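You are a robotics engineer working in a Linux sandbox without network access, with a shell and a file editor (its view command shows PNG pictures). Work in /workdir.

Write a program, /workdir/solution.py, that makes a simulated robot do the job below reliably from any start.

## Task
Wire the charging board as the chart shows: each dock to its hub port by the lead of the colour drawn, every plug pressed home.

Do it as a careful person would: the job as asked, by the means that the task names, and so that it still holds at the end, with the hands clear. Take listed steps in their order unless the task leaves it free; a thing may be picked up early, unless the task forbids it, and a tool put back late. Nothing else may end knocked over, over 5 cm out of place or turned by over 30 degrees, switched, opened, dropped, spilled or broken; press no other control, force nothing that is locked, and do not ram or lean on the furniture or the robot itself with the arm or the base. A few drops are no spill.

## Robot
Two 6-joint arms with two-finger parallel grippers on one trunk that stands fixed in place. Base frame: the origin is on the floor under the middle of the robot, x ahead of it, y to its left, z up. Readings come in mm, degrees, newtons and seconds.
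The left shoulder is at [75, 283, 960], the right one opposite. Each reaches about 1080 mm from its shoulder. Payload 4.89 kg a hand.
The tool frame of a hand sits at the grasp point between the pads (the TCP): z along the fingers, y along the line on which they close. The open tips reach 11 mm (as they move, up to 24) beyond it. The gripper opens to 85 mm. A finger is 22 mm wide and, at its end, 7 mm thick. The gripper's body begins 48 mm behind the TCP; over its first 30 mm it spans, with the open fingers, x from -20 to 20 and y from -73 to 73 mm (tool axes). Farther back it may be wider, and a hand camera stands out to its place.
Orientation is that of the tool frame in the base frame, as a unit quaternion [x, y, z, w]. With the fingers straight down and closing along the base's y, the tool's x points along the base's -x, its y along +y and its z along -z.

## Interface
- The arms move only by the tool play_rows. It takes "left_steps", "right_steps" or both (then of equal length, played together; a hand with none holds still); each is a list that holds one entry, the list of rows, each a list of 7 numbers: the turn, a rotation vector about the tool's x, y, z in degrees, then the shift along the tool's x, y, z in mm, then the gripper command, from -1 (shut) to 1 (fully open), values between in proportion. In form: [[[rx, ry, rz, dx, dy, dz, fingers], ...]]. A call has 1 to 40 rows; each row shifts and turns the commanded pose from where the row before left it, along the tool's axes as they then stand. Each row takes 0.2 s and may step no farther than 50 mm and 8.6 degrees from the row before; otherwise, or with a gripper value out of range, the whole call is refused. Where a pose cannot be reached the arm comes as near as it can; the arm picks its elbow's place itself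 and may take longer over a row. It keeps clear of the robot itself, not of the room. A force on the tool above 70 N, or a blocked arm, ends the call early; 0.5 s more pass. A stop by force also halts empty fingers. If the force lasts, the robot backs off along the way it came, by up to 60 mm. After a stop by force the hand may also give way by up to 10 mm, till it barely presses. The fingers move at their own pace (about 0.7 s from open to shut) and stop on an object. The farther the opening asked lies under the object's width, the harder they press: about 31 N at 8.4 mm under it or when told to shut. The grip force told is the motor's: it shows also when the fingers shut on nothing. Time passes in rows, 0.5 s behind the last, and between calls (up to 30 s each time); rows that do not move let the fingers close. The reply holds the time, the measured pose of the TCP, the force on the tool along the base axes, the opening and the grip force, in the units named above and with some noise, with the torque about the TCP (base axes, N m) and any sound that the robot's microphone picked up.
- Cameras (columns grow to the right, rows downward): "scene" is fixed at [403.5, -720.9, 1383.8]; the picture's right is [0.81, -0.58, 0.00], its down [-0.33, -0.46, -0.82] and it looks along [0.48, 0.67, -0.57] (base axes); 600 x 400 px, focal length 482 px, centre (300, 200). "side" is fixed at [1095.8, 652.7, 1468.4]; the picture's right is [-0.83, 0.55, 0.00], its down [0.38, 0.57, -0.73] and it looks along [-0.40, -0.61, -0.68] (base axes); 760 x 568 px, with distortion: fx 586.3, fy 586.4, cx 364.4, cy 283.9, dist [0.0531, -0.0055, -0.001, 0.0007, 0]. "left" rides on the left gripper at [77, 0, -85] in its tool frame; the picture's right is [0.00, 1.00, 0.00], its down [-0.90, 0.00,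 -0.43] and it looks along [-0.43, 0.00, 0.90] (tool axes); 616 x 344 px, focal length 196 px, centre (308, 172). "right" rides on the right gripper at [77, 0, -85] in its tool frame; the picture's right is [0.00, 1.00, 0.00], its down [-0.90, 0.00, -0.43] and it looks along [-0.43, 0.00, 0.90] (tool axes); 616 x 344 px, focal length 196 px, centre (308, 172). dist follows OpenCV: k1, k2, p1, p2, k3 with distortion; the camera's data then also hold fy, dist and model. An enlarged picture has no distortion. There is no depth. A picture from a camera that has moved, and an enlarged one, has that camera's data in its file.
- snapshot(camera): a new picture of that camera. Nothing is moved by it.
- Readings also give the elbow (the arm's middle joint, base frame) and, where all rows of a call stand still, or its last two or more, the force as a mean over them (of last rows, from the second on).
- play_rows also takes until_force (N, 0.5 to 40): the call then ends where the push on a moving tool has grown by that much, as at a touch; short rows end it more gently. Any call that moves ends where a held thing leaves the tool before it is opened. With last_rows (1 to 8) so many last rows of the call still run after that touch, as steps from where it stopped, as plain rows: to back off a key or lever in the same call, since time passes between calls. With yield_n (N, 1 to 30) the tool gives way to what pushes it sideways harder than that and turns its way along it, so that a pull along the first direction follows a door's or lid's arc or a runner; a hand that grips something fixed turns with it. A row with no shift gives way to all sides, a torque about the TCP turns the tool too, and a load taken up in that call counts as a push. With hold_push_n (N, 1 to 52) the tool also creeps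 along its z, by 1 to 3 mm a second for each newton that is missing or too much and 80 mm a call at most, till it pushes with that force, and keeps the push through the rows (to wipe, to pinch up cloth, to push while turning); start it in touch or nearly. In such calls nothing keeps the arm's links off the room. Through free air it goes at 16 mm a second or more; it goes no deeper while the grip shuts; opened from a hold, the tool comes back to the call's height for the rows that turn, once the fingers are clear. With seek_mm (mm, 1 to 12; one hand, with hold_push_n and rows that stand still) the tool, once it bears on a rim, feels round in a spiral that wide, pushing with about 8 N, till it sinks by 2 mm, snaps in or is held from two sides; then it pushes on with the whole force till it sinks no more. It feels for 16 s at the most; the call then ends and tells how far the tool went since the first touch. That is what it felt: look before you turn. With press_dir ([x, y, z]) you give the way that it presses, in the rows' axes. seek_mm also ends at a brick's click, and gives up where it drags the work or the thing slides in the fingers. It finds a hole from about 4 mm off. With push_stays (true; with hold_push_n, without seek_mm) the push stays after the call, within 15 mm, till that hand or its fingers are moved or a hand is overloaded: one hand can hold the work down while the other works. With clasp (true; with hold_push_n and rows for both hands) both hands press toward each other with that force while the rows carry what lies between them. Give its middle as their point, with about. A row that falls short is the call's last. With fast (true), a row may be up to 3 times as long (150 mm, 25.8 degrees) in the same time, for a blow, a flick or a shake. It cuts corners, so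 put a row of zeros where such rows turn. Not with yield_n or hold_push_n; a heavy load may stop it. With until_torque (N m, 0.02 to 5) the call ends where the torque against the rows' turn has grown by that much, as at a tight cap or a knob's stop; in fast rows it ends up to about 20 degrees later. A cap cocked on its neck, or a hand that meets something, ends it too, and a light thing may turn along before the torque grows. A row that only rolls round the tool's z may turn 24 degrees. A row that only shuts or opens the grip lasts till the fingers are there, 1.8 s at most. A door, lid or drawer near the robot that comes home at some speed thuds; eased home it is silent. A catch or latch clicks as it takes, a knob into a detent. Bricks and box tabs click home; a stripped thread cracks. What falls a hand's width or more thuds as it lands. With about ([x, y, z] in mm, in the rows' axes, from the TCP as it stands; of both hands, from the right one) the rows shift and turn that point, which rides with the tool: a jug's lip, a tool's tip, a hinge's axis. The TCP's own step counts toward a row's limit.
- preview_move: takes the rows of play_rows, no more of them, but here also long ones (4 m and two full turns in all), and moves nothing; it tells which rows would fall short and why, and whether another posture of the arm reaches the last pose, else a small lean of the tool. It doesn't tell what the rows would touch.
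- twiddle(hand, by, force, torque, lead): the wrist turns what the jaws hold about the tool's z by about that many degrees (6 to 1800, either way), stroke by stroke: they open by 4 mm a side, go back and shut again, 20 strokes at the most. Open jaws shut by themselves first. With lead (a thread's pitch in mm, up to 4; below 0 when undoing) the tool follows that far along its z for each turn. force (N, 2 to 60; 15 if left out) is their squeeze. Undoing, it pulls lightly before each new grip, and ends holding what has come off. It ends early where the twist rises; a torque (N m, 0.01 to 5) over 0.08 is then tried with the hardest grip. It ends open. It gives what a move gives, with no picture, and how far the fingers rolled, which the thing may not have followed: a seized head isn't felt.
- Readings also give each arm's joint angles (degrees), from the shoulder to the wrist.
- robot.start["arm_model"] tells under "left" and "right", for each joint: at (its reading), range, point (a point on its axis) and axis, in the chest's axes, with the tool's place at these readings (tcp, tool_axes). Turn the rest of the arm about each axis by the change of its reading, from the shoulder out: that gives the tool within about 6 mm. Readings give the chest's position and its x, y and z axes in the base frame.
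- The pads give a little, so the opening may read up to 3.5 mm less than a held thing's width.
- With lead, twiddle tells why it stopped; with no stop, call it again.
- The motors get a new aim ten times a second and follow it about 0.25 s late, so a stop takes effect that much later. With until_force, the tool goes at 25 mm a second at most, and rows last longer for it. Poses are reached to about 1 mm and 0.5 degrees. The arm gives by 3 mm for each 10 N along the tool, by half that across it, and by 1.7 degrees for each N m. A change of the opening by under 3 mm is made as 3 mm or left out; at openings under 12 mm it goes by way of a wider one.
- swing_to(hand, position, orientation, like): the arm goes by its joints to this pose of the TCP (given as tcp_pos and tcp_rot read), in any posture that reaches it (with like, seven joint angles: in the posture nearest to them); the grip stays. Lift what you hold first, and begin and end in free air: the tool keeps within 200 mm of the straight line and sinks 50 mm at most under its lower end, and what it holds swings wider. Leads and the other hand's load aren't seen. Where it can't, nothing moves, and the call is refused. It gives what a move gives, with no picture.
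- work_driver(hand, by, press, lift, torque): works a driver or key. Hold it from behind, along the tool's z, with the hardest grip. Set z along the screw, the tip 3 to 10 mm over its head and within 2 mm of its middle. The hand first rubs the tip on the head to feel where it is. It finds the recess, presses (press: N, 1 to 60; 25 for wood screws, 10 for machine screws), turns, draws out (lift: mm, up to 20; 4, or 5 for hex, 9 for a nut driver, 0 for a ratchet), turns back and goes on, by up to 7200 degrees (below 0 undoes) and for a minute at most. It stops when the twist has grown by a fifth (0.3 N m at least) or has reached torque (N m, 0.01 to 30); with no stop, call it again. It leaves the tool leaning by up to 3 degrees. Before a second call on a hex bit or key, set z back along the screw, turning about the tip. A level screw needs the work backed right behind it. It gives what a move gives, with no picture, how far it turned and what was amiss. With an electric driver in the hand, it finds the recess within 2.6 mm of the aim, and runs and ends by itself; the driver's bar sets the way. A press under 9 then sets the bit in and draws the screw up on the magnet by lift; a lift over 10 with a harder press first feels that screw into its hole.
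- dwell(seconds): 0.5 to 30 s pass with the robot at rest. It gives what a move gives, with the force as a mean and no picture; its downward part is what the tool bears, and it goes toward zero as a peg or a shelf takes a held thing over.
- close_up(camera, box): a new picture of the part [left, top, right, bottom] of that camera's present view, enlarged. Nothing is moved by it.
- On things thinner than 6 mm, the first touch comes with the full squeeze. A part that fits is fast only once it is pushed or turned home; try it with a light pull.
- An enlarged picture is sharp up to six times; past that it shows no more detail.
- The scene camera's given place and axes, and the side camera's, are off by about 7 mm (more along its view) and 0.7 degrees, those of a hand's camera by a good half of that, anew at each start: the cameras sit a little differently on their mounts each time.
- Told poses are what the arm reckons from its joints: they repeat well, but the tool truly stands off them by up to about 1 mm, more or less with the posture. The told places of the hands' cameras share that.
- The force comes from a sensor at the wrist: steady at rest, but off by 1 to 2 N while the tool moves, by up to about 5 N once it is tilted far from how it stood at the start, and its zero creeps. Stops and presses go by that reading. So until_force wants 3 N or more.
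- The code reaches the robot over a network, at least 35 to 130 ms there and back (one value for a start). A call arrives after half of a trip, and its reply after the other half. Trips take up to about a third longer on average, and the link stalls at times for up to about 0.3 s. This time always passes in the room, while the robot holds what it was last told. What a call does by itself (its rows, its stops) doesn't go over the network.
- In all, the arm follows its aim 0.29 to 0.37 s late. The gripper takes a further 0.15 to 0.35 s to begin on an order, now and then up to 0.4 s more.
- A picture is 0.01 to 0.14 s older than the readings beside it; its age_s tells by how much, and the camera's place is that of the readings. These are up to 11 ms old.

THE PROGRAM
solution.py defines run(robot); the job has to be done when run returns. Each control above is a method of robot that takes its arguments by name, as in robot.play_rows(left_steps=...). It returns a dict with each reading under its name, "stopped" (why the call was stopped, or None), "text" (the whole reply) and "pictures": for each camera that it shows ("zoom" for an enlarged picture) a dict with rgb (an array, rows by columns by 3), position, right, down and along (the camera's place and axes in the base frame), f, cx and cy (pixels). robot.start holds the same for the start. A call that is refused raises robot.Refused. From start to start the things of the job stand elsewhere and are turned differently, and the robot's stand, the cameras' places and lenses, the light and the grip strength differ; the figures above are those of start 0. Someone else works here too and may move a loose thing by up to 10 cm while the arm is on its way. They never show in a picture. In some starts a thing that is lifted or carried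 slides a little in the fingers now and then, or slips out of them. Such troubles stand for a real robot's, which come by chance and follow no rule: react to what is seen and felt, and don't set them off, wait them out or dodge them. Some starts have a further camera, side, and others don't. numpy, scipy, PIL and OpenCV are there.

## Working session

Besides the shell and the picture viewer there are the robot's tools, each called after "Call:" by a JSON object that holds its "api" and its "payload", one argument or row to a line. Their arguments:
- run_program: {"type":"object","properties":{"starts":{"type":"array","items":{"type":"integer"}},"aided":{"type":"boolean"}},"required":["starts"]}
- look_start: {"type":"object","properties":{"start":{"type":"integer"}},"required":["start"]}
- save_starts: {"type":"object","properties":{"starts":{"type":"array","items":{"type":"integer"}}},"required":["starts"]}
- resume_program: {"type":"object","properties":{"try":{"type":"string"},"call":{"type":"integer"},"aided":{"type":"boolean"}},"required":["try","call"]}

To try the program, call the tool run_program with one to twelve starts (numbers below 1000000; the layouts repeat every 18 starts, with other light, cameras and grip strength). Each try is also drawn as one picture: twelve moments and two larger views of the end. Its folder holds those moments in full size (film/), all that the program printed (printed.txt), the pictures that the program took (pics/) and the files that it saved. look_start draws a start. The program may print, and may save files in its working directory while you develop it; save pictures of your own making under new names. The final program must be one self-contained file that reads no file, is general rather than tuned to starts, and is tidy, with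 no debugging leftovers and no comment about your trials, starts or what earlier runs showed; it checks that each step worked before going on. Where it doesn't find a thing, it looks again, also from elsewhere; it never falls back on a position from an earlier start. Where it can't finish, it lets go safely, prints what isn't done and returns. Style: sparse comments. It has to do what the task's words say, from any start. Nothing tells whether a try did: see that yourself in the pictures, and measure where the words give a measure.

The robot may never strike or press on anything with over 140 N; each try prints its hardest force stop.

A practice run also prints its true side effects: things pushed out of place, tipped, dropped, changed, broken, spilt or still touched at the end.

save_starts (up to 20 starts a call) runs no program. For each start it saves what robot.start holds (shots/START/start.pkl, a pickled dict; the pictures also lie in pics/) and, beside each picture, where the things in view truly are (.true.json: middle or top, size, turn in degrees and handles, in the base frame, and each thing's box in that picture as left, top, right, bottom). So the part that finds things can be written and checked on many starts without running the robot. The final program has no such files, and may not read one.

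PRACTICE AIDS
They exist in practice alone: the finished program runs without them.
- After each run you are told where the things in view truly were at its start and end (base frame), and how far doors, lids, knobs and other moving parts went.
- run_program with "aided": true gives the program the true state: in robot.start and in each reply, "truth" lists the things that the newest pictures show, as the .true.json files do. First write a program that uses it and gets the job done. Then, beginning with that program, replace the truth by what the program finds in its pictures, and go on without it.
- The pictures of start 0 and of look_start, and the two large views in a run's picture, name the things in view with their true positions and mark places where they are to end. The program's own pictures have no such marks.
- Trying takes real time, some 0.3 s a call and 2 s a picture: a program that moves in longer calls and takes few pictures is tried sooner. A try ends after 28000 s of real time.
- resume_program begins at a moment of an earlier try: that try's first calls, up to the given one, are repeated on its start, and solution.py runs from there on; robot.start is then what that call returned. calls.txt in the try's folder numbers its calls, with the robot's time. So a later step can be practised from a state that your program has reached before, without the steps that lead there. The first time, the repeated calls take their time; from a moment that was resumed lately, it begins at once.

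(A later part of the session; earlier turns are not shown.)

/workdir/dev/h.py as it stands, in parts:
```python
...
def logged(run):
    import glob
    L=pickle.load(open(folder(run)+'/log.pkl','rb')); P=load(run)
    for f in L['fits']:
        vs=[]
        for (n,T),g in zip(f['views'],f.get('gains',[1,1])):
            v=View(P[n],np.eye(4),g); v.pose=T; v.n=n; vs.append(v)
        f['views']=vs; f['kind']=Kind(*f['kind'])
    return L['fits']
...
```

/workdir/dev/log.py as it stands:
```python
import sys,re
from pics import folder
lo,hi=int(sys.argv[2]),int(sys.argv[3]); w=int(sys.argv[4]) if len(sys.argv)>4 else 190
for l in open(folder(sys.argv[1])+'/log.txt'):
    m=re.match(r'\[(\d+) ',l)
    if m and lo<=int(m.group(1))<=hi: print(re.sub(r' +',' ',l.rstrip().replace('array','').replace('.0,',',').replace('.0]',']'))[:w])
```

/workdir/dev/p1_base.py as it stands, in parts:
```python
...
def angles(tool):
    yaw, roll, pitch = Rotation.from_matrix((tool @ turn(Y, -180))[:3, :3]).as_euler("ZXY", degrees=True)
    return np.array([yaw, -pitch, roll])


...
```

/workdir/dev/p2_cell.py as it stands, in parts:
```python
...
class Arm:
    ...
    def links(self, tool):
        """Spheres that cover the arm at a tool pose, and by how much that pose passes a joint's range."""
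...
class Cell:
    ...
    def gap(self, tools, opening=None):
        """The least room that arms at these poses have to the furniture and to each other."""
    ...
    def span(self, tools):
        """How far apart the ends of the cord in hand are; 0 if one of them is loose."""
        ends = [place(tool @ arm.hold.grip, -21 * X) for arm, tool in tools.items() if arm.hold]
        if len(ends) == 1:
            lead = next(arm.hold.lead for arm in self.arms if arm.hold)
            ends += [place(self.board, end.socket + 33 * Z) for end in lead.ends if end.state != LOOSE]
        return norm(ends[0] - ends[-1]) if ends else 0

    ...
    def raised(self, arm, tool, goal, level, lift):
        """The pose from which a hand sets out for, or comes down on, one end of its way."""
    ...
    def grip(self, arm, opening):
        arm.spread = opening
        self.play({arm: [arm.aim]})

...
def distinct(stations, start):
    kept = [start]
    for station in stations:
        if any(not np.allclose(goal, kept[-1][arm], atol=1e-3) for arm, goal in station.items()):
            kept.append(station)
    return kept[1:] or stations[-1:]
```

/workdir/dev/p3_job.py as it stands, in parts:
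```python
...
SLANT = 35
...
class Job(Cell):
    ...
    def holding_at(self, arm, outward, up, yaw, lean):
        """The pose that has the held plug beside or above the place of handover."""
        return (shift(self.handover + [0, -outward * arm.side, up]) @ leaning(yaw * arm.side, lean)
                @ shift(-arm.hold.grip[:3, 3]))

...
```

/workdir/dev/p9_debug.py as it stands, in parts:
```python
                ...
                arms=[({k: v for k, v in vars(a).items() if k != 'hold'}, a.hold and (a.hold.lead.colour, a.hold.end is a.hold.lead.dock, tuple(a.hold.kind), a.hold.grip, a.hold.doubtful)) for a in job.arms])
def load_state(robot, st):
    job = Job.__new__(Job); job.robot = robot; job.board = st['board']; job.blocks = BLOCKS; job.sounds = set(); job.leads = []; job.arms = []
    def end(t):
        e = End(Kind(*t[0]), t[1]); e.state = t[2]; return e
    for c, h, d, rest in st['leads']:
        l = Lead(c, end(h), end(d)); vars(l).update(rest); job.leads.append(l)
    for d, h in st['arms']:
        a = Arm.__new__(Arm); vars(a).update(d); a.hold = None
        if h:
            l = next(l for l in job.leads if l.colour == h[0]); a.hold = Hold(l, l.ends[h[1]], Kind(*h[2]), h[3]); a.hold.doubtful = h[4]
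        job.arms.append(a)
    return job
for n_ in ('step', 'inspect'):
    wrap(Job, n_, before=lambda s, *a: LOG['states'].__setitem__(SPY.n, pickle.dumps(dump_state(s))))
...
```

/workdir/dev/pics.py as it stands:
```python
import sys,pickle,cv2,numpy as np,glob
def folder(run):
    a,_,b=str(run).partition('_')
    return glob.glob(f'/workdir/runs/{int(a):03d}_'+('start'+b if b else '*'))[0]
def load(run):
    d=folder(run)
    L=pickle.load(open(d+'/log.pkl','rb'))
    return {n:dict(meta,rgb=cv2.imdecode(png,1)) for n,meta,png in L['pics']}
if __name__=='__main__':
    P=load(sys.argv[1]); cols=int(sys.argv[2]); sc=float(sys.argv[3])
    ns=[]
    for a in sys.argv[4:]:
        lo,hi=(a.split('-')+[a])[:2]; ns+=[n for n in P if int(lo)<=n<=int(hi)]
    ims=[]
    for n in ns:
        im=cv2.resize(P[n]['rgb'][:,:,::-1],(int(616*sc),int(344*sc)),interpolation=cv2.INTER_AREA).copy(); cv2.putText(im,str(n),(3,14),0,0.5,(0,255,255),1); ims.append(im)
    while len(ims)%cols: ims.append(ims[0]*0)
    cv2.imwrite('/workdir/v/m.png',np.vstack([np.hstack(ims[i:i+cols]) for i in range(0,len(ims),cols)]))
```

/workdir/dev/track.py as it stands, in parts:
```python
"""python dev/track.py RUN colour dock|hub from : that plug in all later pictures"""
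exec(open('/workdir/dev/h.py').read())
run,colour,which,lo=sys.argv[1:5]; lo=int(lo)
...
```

View /workdir/v/m.png

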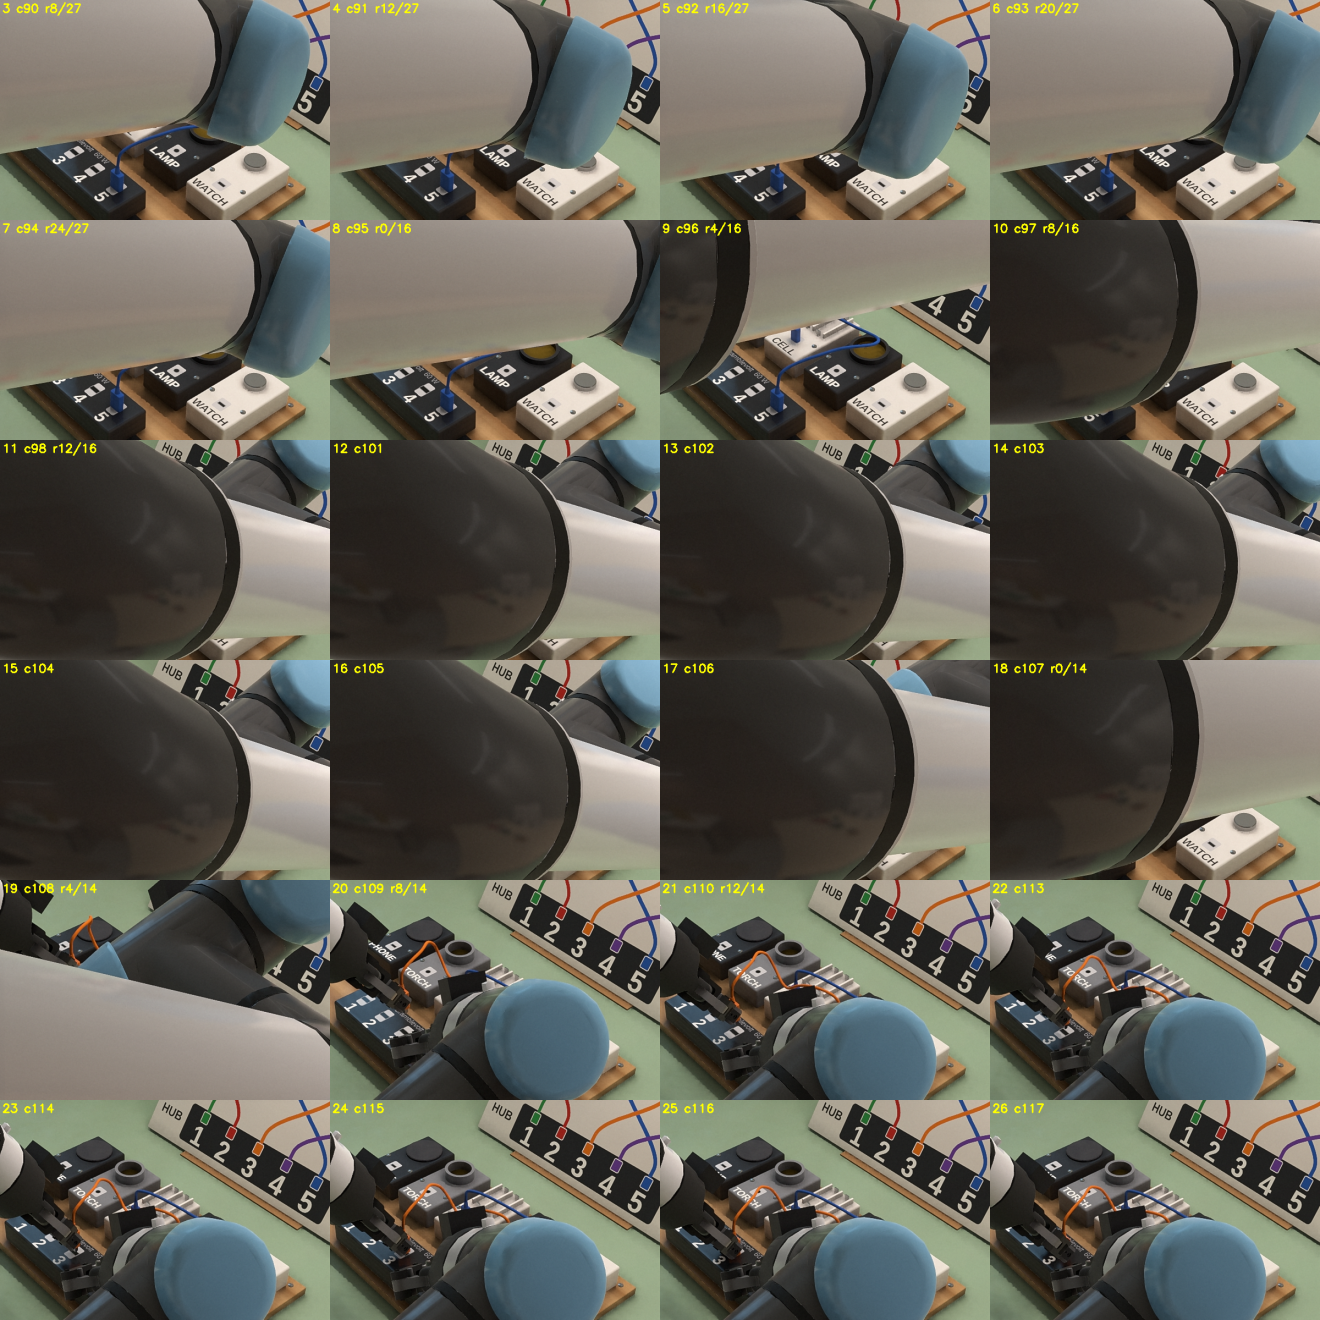

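```bash
cd /workdir && python - <<'EOF'
import cv2,numpy as np
ims=[cv2.resize(cv2.imread(f'runs/033_start121/g{i:03d}.png')[60:290,150:460],None,fx=1.3,fy=1.3,interpolation=cv2.INTER_CUBIC) for i in (10,11,12,15,16,17,18,19,21)]
for i,n in zip(ims,(10,11,12,15,16,17,18,19,21)): cv2.putText(i,str(n),(4,20),0,0.7,(0,255,255),2)
cv2.imwrite('v/m.png',np.vstack([np.hstack(ims[i:i+3]) for i in (0,3,6)]))
EOF
```

```text
(no output)
```

View /workdir/v/m.png

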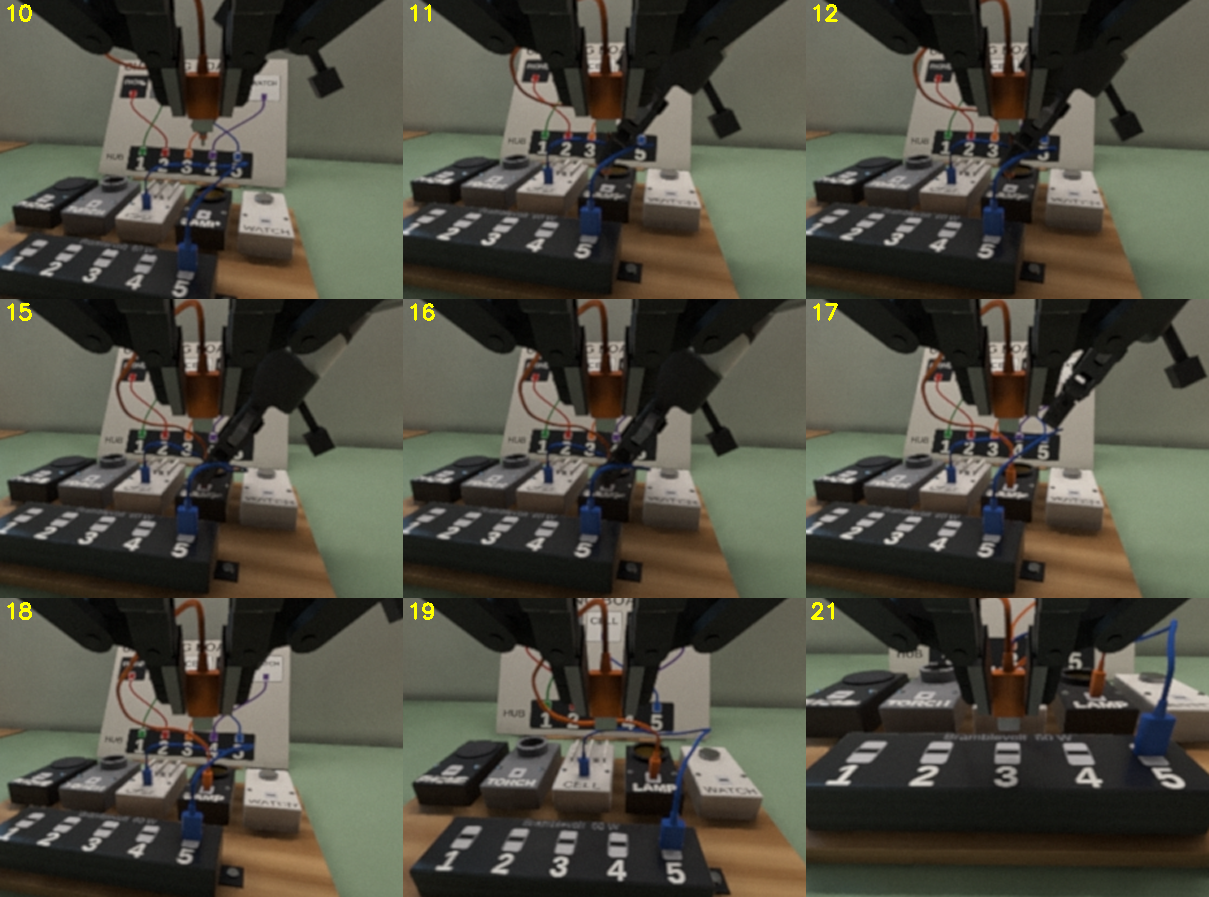

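```bash
cd /workdir && python dev/log.py 32_116 64 90 170 | grep -av "socket\|stance"; echo ...; grep -a "==" runs/032_start116/log.txt | tail -22 | tr '\n' ' '; echo; python dev/log.py 32_116 265 320 150 | grep -av "socket\|fit 1"
```

```text
[64 146s] == pick_up orange
[69 156s] find_plugs [(17, ([843.77, 307.23, 745.5 ]), 23, ([-0.02, 0.01]), 0.79, 1.0), (11, ([860.37, 326.25, 745.3 ]), 15, ([-0., 0.]), 0.76, 1.0)] []
[69 156s] pick hub cost 26.6 slant 42 open 24.9 width 17 roll 0.00 tool [120.62 -47.15 -0.12]
[71 162s] fit 1 orange 17 moved [-0.59 0.45 -0.01 -0. -0. -0.47] score 0.86 cov 1.00
[73 165s] push 4 True nudge [-0.49 -1.06 0. ] tool [835.2 321.8 774.2] err [0.15 0.49 0. ] F [-0.2, 2, -1.7]
[74 166s] push 5 True nudge 0 tool [835.2 321.8 774.1] err [0.15 0.49 0. ] F [-0.4, 1.4, -1.6]
[75 167s] !! setback the fingers have met something
[75 167s] == pick_up orange
[80 172s] find_plugs [(17, ([844.02, 307.3 , 744.55]), 22, ([0.01, 0. ]), 0.78, 1.0), (11, ([860.76, 326.47, 744.31]), 15, ([-0. , 0.07]), 0.79, 1.0)] []
[80 172s] pick dock cost 36.2 slant 35 open 16.9 width 11 roll -0.00 tool [104.94 -55. 0. ]
[82 178s] fit 1 orange 11 moved [-0.03 -0.08 -0. -0.01 0.01 -0.06] score 0.94 cov 1.00
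[84 182s] push 4 True nudge [-0.41 -0.39 0. ] tool [856.6 343.9 763.3] err [0.9 0.65 0. ] F [-0.4, 3, -2.3]
[86 183s] fit 1 orange 11 moved [-0.8 0.05 -0. -0. 0.03 0.03] score 0.92 cov 1.00
[86 183s] left open 11.1 41.7 grip [-4.85 -0.05 24.25] slant 35.0 over -3.1 fit 11
[87 186s] == take_hanging left orange
...
[87 186s] == take_hanging left orange [98 211s] == plug_in left orange [108 248s] == plug_in right orange [135 283s] == pick_up  green [147 308s] == take_hanging left green [158 333s] == plug_in right green [168 374s] == plug_in left green [177 388s] == pick_up  red [189 410s] == take_hanging right red [200 433s] == plug_in left red [210 477s] == plug_in right red [219 490s] == pick_up  purple [238 522s] == take_hanging left purple [249 548s] == plug_in right purple [256 585s] == seek right purple [260 597s] == plug_in left purple [269 611s] == inspect [277 622s] == unplug  green [284 632s] == unplug  green [291 642s] == plug_in left green [301 685s] == plug_in right green [310 698s] == inspect 
[266 606s] push 11 True nudge [ 0.4 -0.15 -0. ] tool [643.7 -2.6 815.1] err [ 0.3 -0.27 0. ] F [-1.4, 0, -1.6] tip [ 0.12 -0.47 -5.09]
[267 608s] ~ heard: snap
[267 608s] push 22 True nudge 0 tool [643.7 -2.3 810.3] err [0.3 0.03 0. ] F [-1.2, 0.7, 1.1] tip [ 0.28 -0.06 -9.79]
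[269 611s] == inspect
[271 614s] proud red [101. 160. 0.] [-0.5 0.61]
[271 614s] proud green [101. 80. 0.] [2.46 2.38]
[273 617s] proud red [ 0. 42. 0.] [-0.63 0.74]
[273 617s] proud green [ 0. 84. 0.] [ 1.63 12.32]
[273 617s] proud orange [0. 0. 0.] [0.06 0.23]
[273 617s] proud purple [ 0. -42. 0.] [-0.43 0.46]
[275 620s] proud blue [ 0. -84. 0.] [0.12 0.65]
[277 622s] proud orange [101. -80. 0.] [0.22 0.01]
[277 622s] proud blue [101. 0. 0.] [-0.23 0.66]
[277 622s] proud purple [ 101. -160. 0.] [-0.24 0.32]
[277 622s] inspected [('red', 'home', 'home'), ('orange', 'home', 'home'), ('green', 'started', 'started'), ('blue', 'home', 'home'), ('purple', 'home
[277 622s] == unplug green
[277 622s] stance right cost 109 yaw 0 watch [-68. 50. 0.]
[279 627s] proud green [ 0. 84. 0.] [ 2.09 11.08]
[283 632s] ~ heard: pop
[284 632s] == unplug green
[284 632s] stance left cost 98 yaw -90 watch [-10. 50. -0.]
[286 637s] proud green [101. 80. 0.] [2.98 0.24]
[290 642s] ~ heard: pop
[291 642s] == plug_in left green
[292 659s] stance left cost 98 yaw -90 watch [-10. 50. -0.]
[295 676s] fit 2 green 10 moved [ 0.73 0.1 -0.77 -0. -2.99 0.06] score 0.32 cov 0.89 [766.42 119.65 818.29] tilt 3.1 []
[295 676s] left open 10.1 41.8 grip [ 4.41 -0.26 19.58] slant 34.9 over -4.6 fit 00
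[298 680s] push 11 True nudge [-0.02 0.11 0. ] tool [765.4 127.9 819.8] err [0.74 0.31 0. ] F [-0.5, 2.1, -2.3] tip [-0.57 0.14 -4.09]
[299 682s] ~ heard: snap
[299 682s] push 22 True nudge 0 tool [765.5 128.5 815.8] err [0.84 0.91 0. ] F [-3.8, 4.1, 0.3] tip [-0.52 0.67 -8.08]
[301 685s] == plug_in right green
[301 685s] stance right cost 60 yaw 0 watch [-68. 50. 0.]
[304 689s] fit 2 green 17 moved [ 1.53 -0.36 1.2 -0.02 -1.67 0.1 ] score 0.72 cov 1.00 [662.38 123.66 816.61] tilt 1.6 []
[307 693s] push 11 True nudge [-0.39 -0.13 0. ] tool [656.7 123.8 820.2] err [-0.51 0.53 0. ] F [1.4, 1.9, 0.8] tip [ 0.98 0.41 -3.34]
[308 695s] ~ heard: snap
[308 695s] push 22 True nudge 0 tool [656.3 124.1 815.3] err [-0.91 0.83 0. ] F [2, 2.3, 1.5] tip [ 0.68 0.56 -8.22]
[310 698s] == inspect
[312 702s] proud red [101. 160. 0.] [-0.13 0.6 ]
[312 702s] proud green [101. 80. 0.] [0.14 2.39]
[314 704s] proud red [ 0. 42. 0.] [-0.41 0.59]
[314 704s] proud green [ 0. 84. 0.] [0.19 0.48]
[314 704s] proud orange [0. 0. 0.] [0.11 0.17]
[314 704s] proud purple [ 0. -42. 0.] [-0.26 0.34]
[316 708s] proud blue [ 0. -84. 0.] [0.11 0.39]
[318 710s] proud orange [101. -80. 0.] [0.62 0.02]
[318 710s] proud blue [101. 0. 0.] [0.24 0.32]
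[318 710s] proud purple [ 101. -160. 0.] [0.05 0.06]
[318 710s] inspected [('red', 'home', 'home'), ('orange', 'home', 'home'), ('green', 'home', 'home'), ('blue', 'home', 'home'), ('purple', 'home', 'ho
[320 713s] END pics 108 cpu 39
```

```bash
cd /workdir && python dev/pics.py 32_116 3 0.66 67-74 268-277
```

```text
(no output)
```

View /workdir/v/m.png

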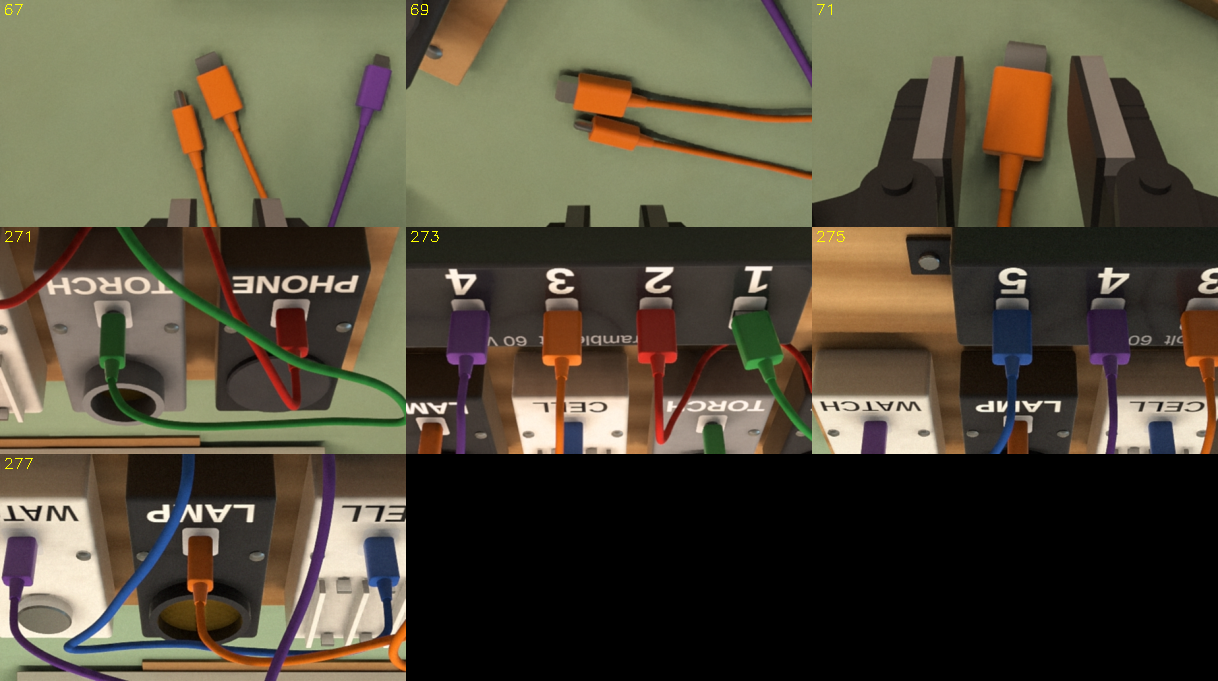

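```bash
cd /workdir && python dev/log.py 32_134 75 300 170 | grep -av "socket\|stance\|fit \|push \|open .*grip\|options\|snap\|proud" | cut -c1-190 | head -70; python dev/pics.py 32_134 4 0.5 130-136 205-258
```

```text
[75 165s] !! setback the fingers have met something
[75 165s] == pick_up orange
[80 170s] find_plugs [(17, ([841.97, 307.79, 744.99]), 22, ([-0.01, 0.03]), 0.82, 1.0), (11, ([858.81, 326.79, 745.13]), 15, ([-0. , 0.1]), 0.85, 1.0)] []
[80 170s] pick dock cost 36.4 slant 35 open 16.9 width 11 roll 0.00 tool [104.87 -54.79 0. ]
[87 183s] == take_hanging left orange
[92 200s] find_plugs [(17, ([676.61, -10.69, 984.09]), -158, ([-1. , 0.02]), 0.85, 0.88)] []
[98 208s] == plug_in left orange
[108 246s] == plug_in right orange
[117 260s] == pick_up green
[122 271s] find_plugs [(17, ([564.89, 261.38, 744.9 ]), -16, ([ 0.02, -0.03]), 0.73, 1.0), (11, ([605.53, 249.44, 744.67]), -15, ([-0.01, 0.12]), 0.76, 1.0)] []
[122 271s] pick hub cost 19.2 slant 35 open 28.9 width 17 roll -0.00 tool [ 74.04 -55.89 0. ]
[129 285s] == take_hanging left green
[134 302s] find_plugs [(11, ([687.97, -0.31, 984.62]), 176, ([-1. , -0.02]), 0.9, 0.96)] []
[140 309s] == plug_in right green
[150 350s] == plug_in left green
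[159 363s] == pick_up red
[164 373s] find_plugs [(17, ([ 658.98, -226.09, 745.2 ]), 180, ([-0. , 0.05]), 0.86, 1.0), (13, ([ 700.82, -229.96, 744.52]), 179, ([-0.02, -0.08]), 0.86, 1.0)] []
[164 373s] pick hub cost 32.7 slant 35 open 28.9 width 17 roll -0.00 tool [-90.36 -54.93 0. ]
[171 385s] == take_hanging right red
[176 402s] find_plugs [(13, ([685.43, -1.17, 981.03]), -165, ([-1. , -0.03]), 0.96, 0.96)] []
[182 408s] == plug_in left red
[192 452s] == plug_in right red
[201 465s] == pick_up purple
[207 477s] find_plugs [] []
[209 479s] find_plugs [] []
[211 482s] find_plugs [] []
[213 488s] find_plugs [] []
[215 495s] find_plugs [] []
[215 495s] == pinch_cord purple
[217 501s] pinch [698.16 216.26 754.02] tool [698.16 216.26 775.67] [72. -0. 0.]
[223 511s] !! setback the fingers have missed the purple cord
[223 511s] == pick_up purple
[229 521s] find_plugs [] []
[231 523s] find_plugs [] []
[233 525s] find_plugs [] []
[235 531s] find_plugs [] []
[237 537s] find_plugs [] []
[237 537s] == pinch_cord purple
[239 542s] pinch [683.54 183.28 754.02] tool [683.54 183.28 775.67] [48. -0. 0.]
[243 550s] == lay_down left purple
[244 556s] ~ heard: pop, pop
[248 567s] == pick_up purple
[251 570s] == pinch_cord purple
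[253 572s] pinch [745.88 351.07 741.62] tool [745.88 351.07 763.27] [72. -0. 0.]
[257 578s] == lay_down left purple
[258 584s] ~ heard: thud, thud
[258 584s] STOP stopped in row 25 (left hand): the held thing left the tool; the commanded pose is now the measured one
[258 584s] !! setback a plug has left the fingers
[258 584s] == pick_up purple
[263 588s] find_plugs [(17, ([629.96, 371.95, 748.58]), -116, ([-0.33, -0. ]), 0.79, 0.93)] []
[263 588s] pick hub cost 42.0 slant 35 open 30.9 width 17 roll -0.00 tool [-18.98 -35.72 -2.66]
[270 600s] == take_hanging left purple
[275 618s] find_plugs [(13, ([692.02, -10.11, 992.14]), -24, ([-0.98, -0.16]), 0.94, 1.0)] []
[281 625s] == plug_in right purple
[281 625s] !! setback no free way for the arms
[281 625s] == plug_in right purple
[281 625s] !! setback no free way for the arms
[281 625s] == plug_in right purple
[281 625s] !! setback no free way for the arms
[281 625s] == plug_in right purple
[281 625s] !! setback no free way for the arms
[281 625s] == let_hang right purple
[283 631s] == lay_down left purple
[283 631s] !! setback no free way for the arms
[290 651s] == inspect
[298 664s] inspected [('red', 'home', 'home'), ('orange', 'home', 'home'), ('green', 'loose', 'loose'), ('blue', 'home', 'home'), ('purple', 'loose', 'loose')]
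[298 664s] == pick_up green
```

View /workdir/v/m.png

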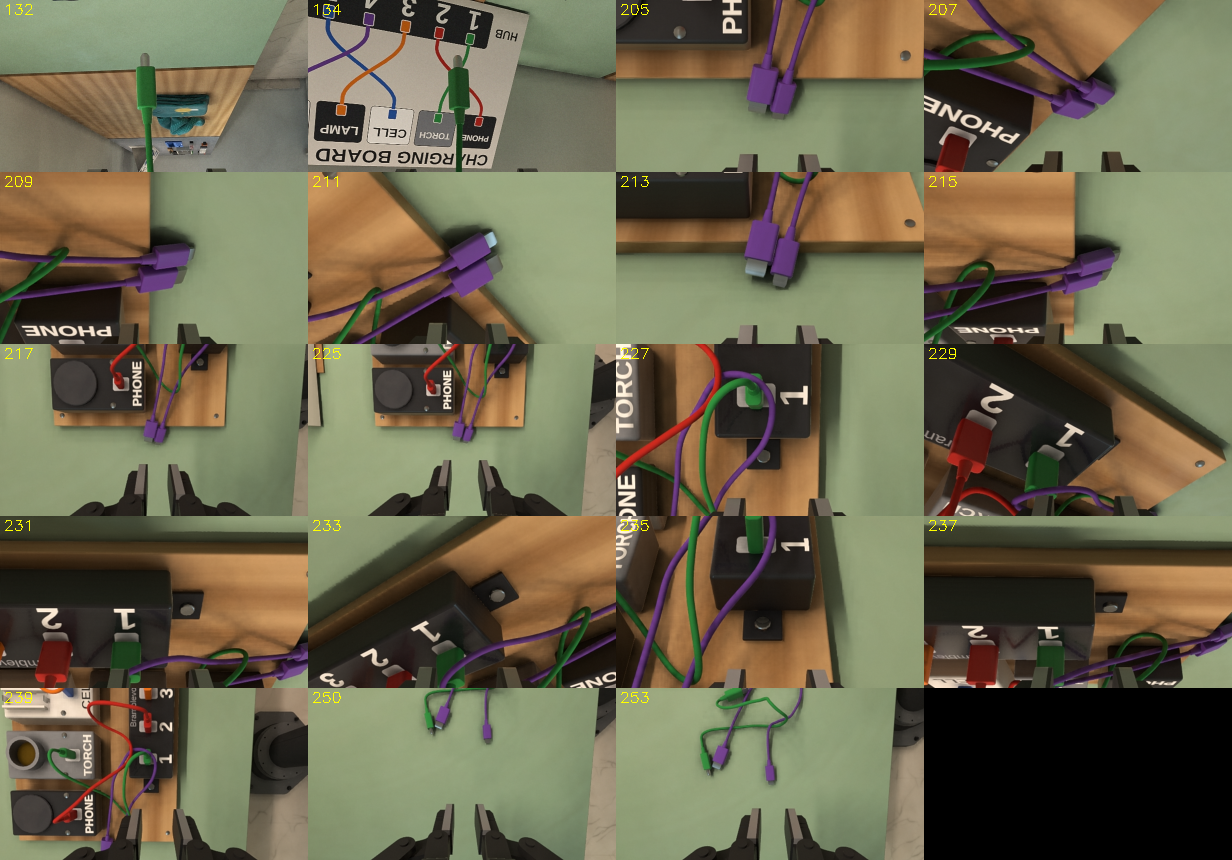

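```bash
cd /workdir && python dev/pics.py 32_134 4 0.5 20-20 77-78 90-95 101-102 110-111 119-124 137-137 143-144 152-153 161-161 185-186
```

```text
(no output)
```

View /workdir/v/m.png

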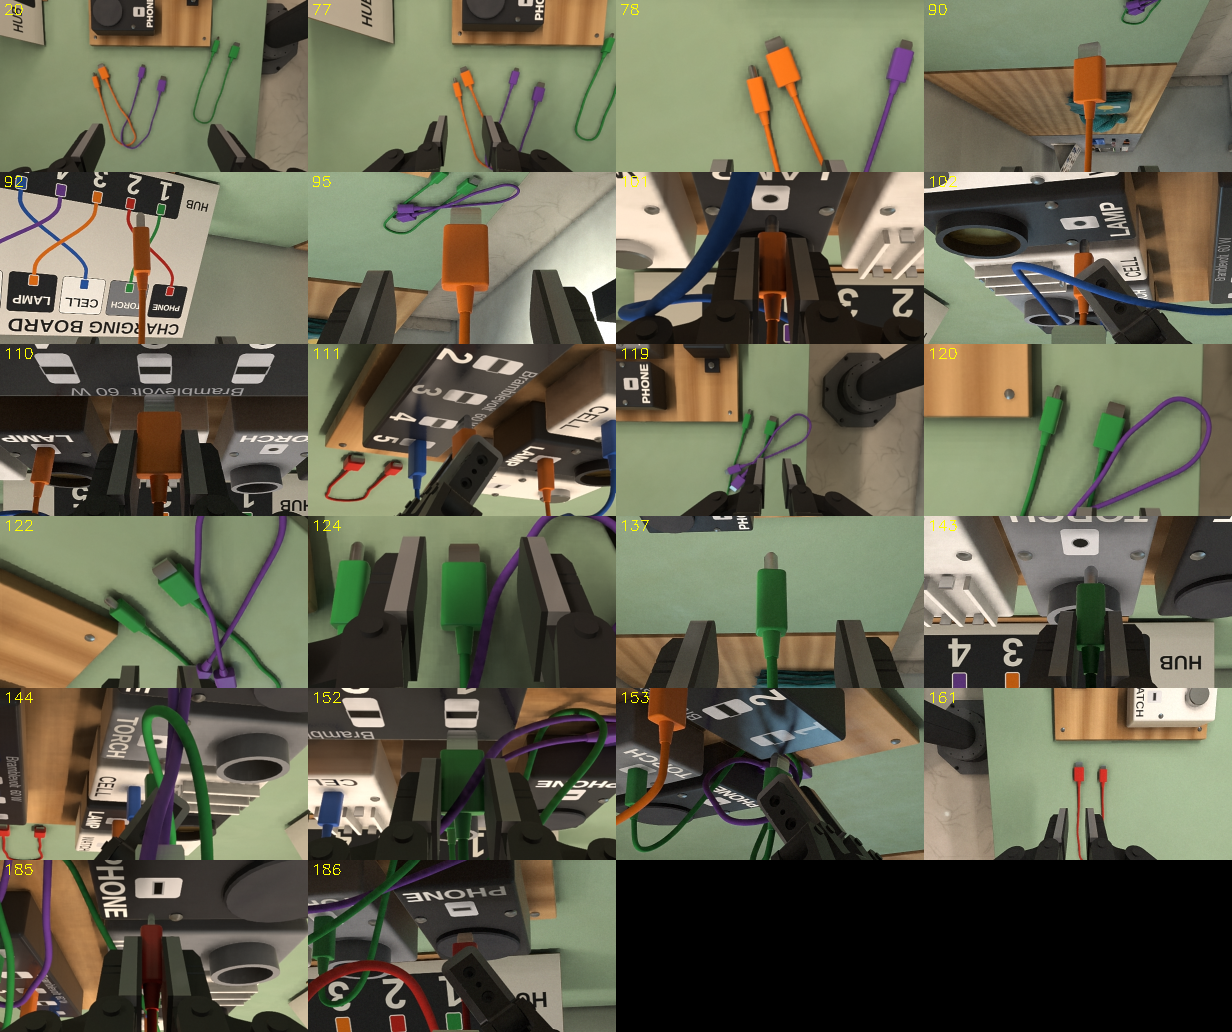

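```bash
cd /workdir && cat >> dev/h.py <<'EOF'
def state(run,call):
    src=open('/workdir/dev/p9_debug.py').read()
    exec(src[src.index('def load_state'):src.index("for n_ in ('step', 'inspect')")],globals())
    L=pickle.load(open(folder(run)+'/log.pkl','rb'))
    return load_state(None,pickle.loads(L['states'][call]))
EOF
python dev/log.py 32_134 264 290 200; cat > dev/t54.py <<'EOF'
exec(open('/workdir/dev/h.py').read())
j=state('32_134',281)
for a in j.arms: print(a.name,a.aim[:3,3],angles(a.aim),a.hold.grip[:3,3],a.hold.slant,a.links(a.aim)[1])
goals={arm: j.holding_at(arm, 95, 40, 45, SLANT) for arm in j.arms}
now={a:a.aim for a in j.arms}
print('gap',j.gap(now),j.gap(goals),'span',j.span(now),j.span(goals))
st=[{arm: j.raised(arm, tools[arm], goal, None, 0) for arm, goal in goals.items()} for tools in (now, goals)]
paths=j.paths(distinct(st+[goals],now),ease=5)
for tools in zip(*paths.values()):
    row=dict(zip(paths,tools)); print([t[:3,3] for t in tools],[angles(t) for t in tools],round(j.gap(row),1),round(j.span(row)),[round(a.links(t)[1],1) for a,t in row.items()])
EOF
python dev/t54.py | cut -c1-220 | sed 's/array//g' | awk 'NR<4 || NR%3==0'
```

```text
[265 593s] fit 1 purple 17 moved [-0.36 -0.64 -0.01 0.01 0.02 -0.53] score 0.99 cov 1.00
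[267 596s] push 4 True nudge [0.5 0.71 0. ] tool [641.6 370.6 771.6] err [0.07 0.1 0. ] F [-0.3, 0.7, -0.1]
[269 598s] fit 1 purple 17 moved [-0.32 -1.18 -0. 0.01 0.04 0.05] score 0.94 cov 0.99
[269 598s] left open 17.2 36.8 grip [-4.1 1.18 25.37] slant 35.1 over -4.4 fit 11
[270 600s] == take_hanging left purple
[275 618s] find_plugs [(13, ([692.02, -10.11, 992.14]), -24, ([-0.98, -0.16]), 0.94, 1.0)] []
[275 618s] options [(28, 8, 0, [-23, 26, -8]), (51, 13, 0, [66, 26, 9]), (59, 8, 0.5, [-23, 30, -4]), (81, 13, 0.5, [66, 31, 5])]
[278 622s] fit 1 purple 8 moved [-0. -0.31 -0.57 -0.5 -0.01 0.04] score 0.99 cov 1.00
[281 625s] fit 1 purple 8 moved [-0.06 -0.48 -2.73 0.01 -0.14 -0.03] score 0.89 cov 1.00
[281 625s] right open 8.3 36.6 grip [ 0.66 0.48 20.97] slant 35.4 over -2.5 fit 11
[281 625s] == plug_in right purple
[281 625s] !! setback no free way for the arms
[281 625s] == plug_in right purple
[281 625s] !! setback no free way for the arms
[281 625s] == plug_in right purple
[281 625s] !! setback no free way for the arms
[281 625s] == plug_in right purple
[281 625s] !! setback no free way for the arms
[281 625s] == let_hang right purple
[283 631s] == lay_down left purple
[283 631s] !! setback no free way for the arms
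[288 648s] push 4 False nudge 0 tool [724.8 349.4 764.8] err [ 0.3 -0.04 -0.24] F [-0.6, 1.6, -0.6] tip [ 60.37 311.01 -36.87]
[290 651s] == inspect
right [ 689.28   -5.7  1010.6 ] [-22.52  25.74  -8.39] [ 0.66  0.48 20.97] 35.350008176395605 -29.69351068793584
left [ 683.63  -46.57 1308.61] [ 90. -55.   0.] [-4.1   1.18 25.37] 35.06242116076144 -20.721157980422618
gap 29.577043887017624 135.2180310874736 span 281.32964600355234 189.91505010697134
[([ 688.44,  -11.28, 1012.35]), ([ 682.79,  -37.8 , 1293.38])] [([-18.66,  26.27,  -7.91]), ([ 82.29, -49.86,   0.  ])] 22.3 263 [np.float64(-30.4), np.float64(-24.3)]
[([ 686.5 ,  -24.32, 1016.43]), ([ 680.84,  -17.35, 1257.85])] [([-9.66, 27.51, -6.79]), ([ 64.29, -37.86,   0.  ])] 11.9 224 [np.float64(-33.3), np.float64(-1.4)]
[([ 684.41,  -38.28, 1020.8 ]), ([ 678.74,    4.57, 1219.78])] [([-0.02, 28.83, -5.59]), ([ 45., -25.,   0.])] -18.0 190 [np.float64(-38.1), np.float64(8.0)]
[([ 682.32,  -52.25, 1025.18]), ([ 676.64,   26.48, 1181.7 ])] [([ 9.63, 30.15, -4.39]), ([ 25.71, -12.14,   0.  ])] 6.7 165 [np.float64(-44.4), np.float64(-13.2)]
[([ 680.24,  -66.22, 1029.55]), ([ 674.55,   48.4 , 1143.63])] [([19.28, 31.47, -3.19]), ([6.43, 0.71, 0.  ])] 39.7 153 [np.float64(-51.9), np.float64(-43.0)]
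[([ 678.15,  -80.18, 1033.93]), ([ 672.45,   70.31, 1105.56])] [([28.92, 32.8 , -2.  ]), ([-12.86,  13.57,   0.  ])] 57.7 156 [np.float64(-56.7), np.float64(-53.5)]
[([ 676.06,  -94.15, 1038.3 ]), ([ 670.36,   92.23, 1067.48])] [([38.57, 34.12, -0.8 ]), ([-32.14,  26.43,   0.  ])] 89.6 172 [np.float64(-54.9), np.float64(-62.7)]
[([ 674.81, -102.53, 1040.93]), ([ 669.1 ,  105.37, 1044.64])] [([44.36, 34.91, -0.08]), ([-43.71,  34.14,   0.  ])] 129.9 188 [np.float64(-54.5), np.float64(-54.3)]
```

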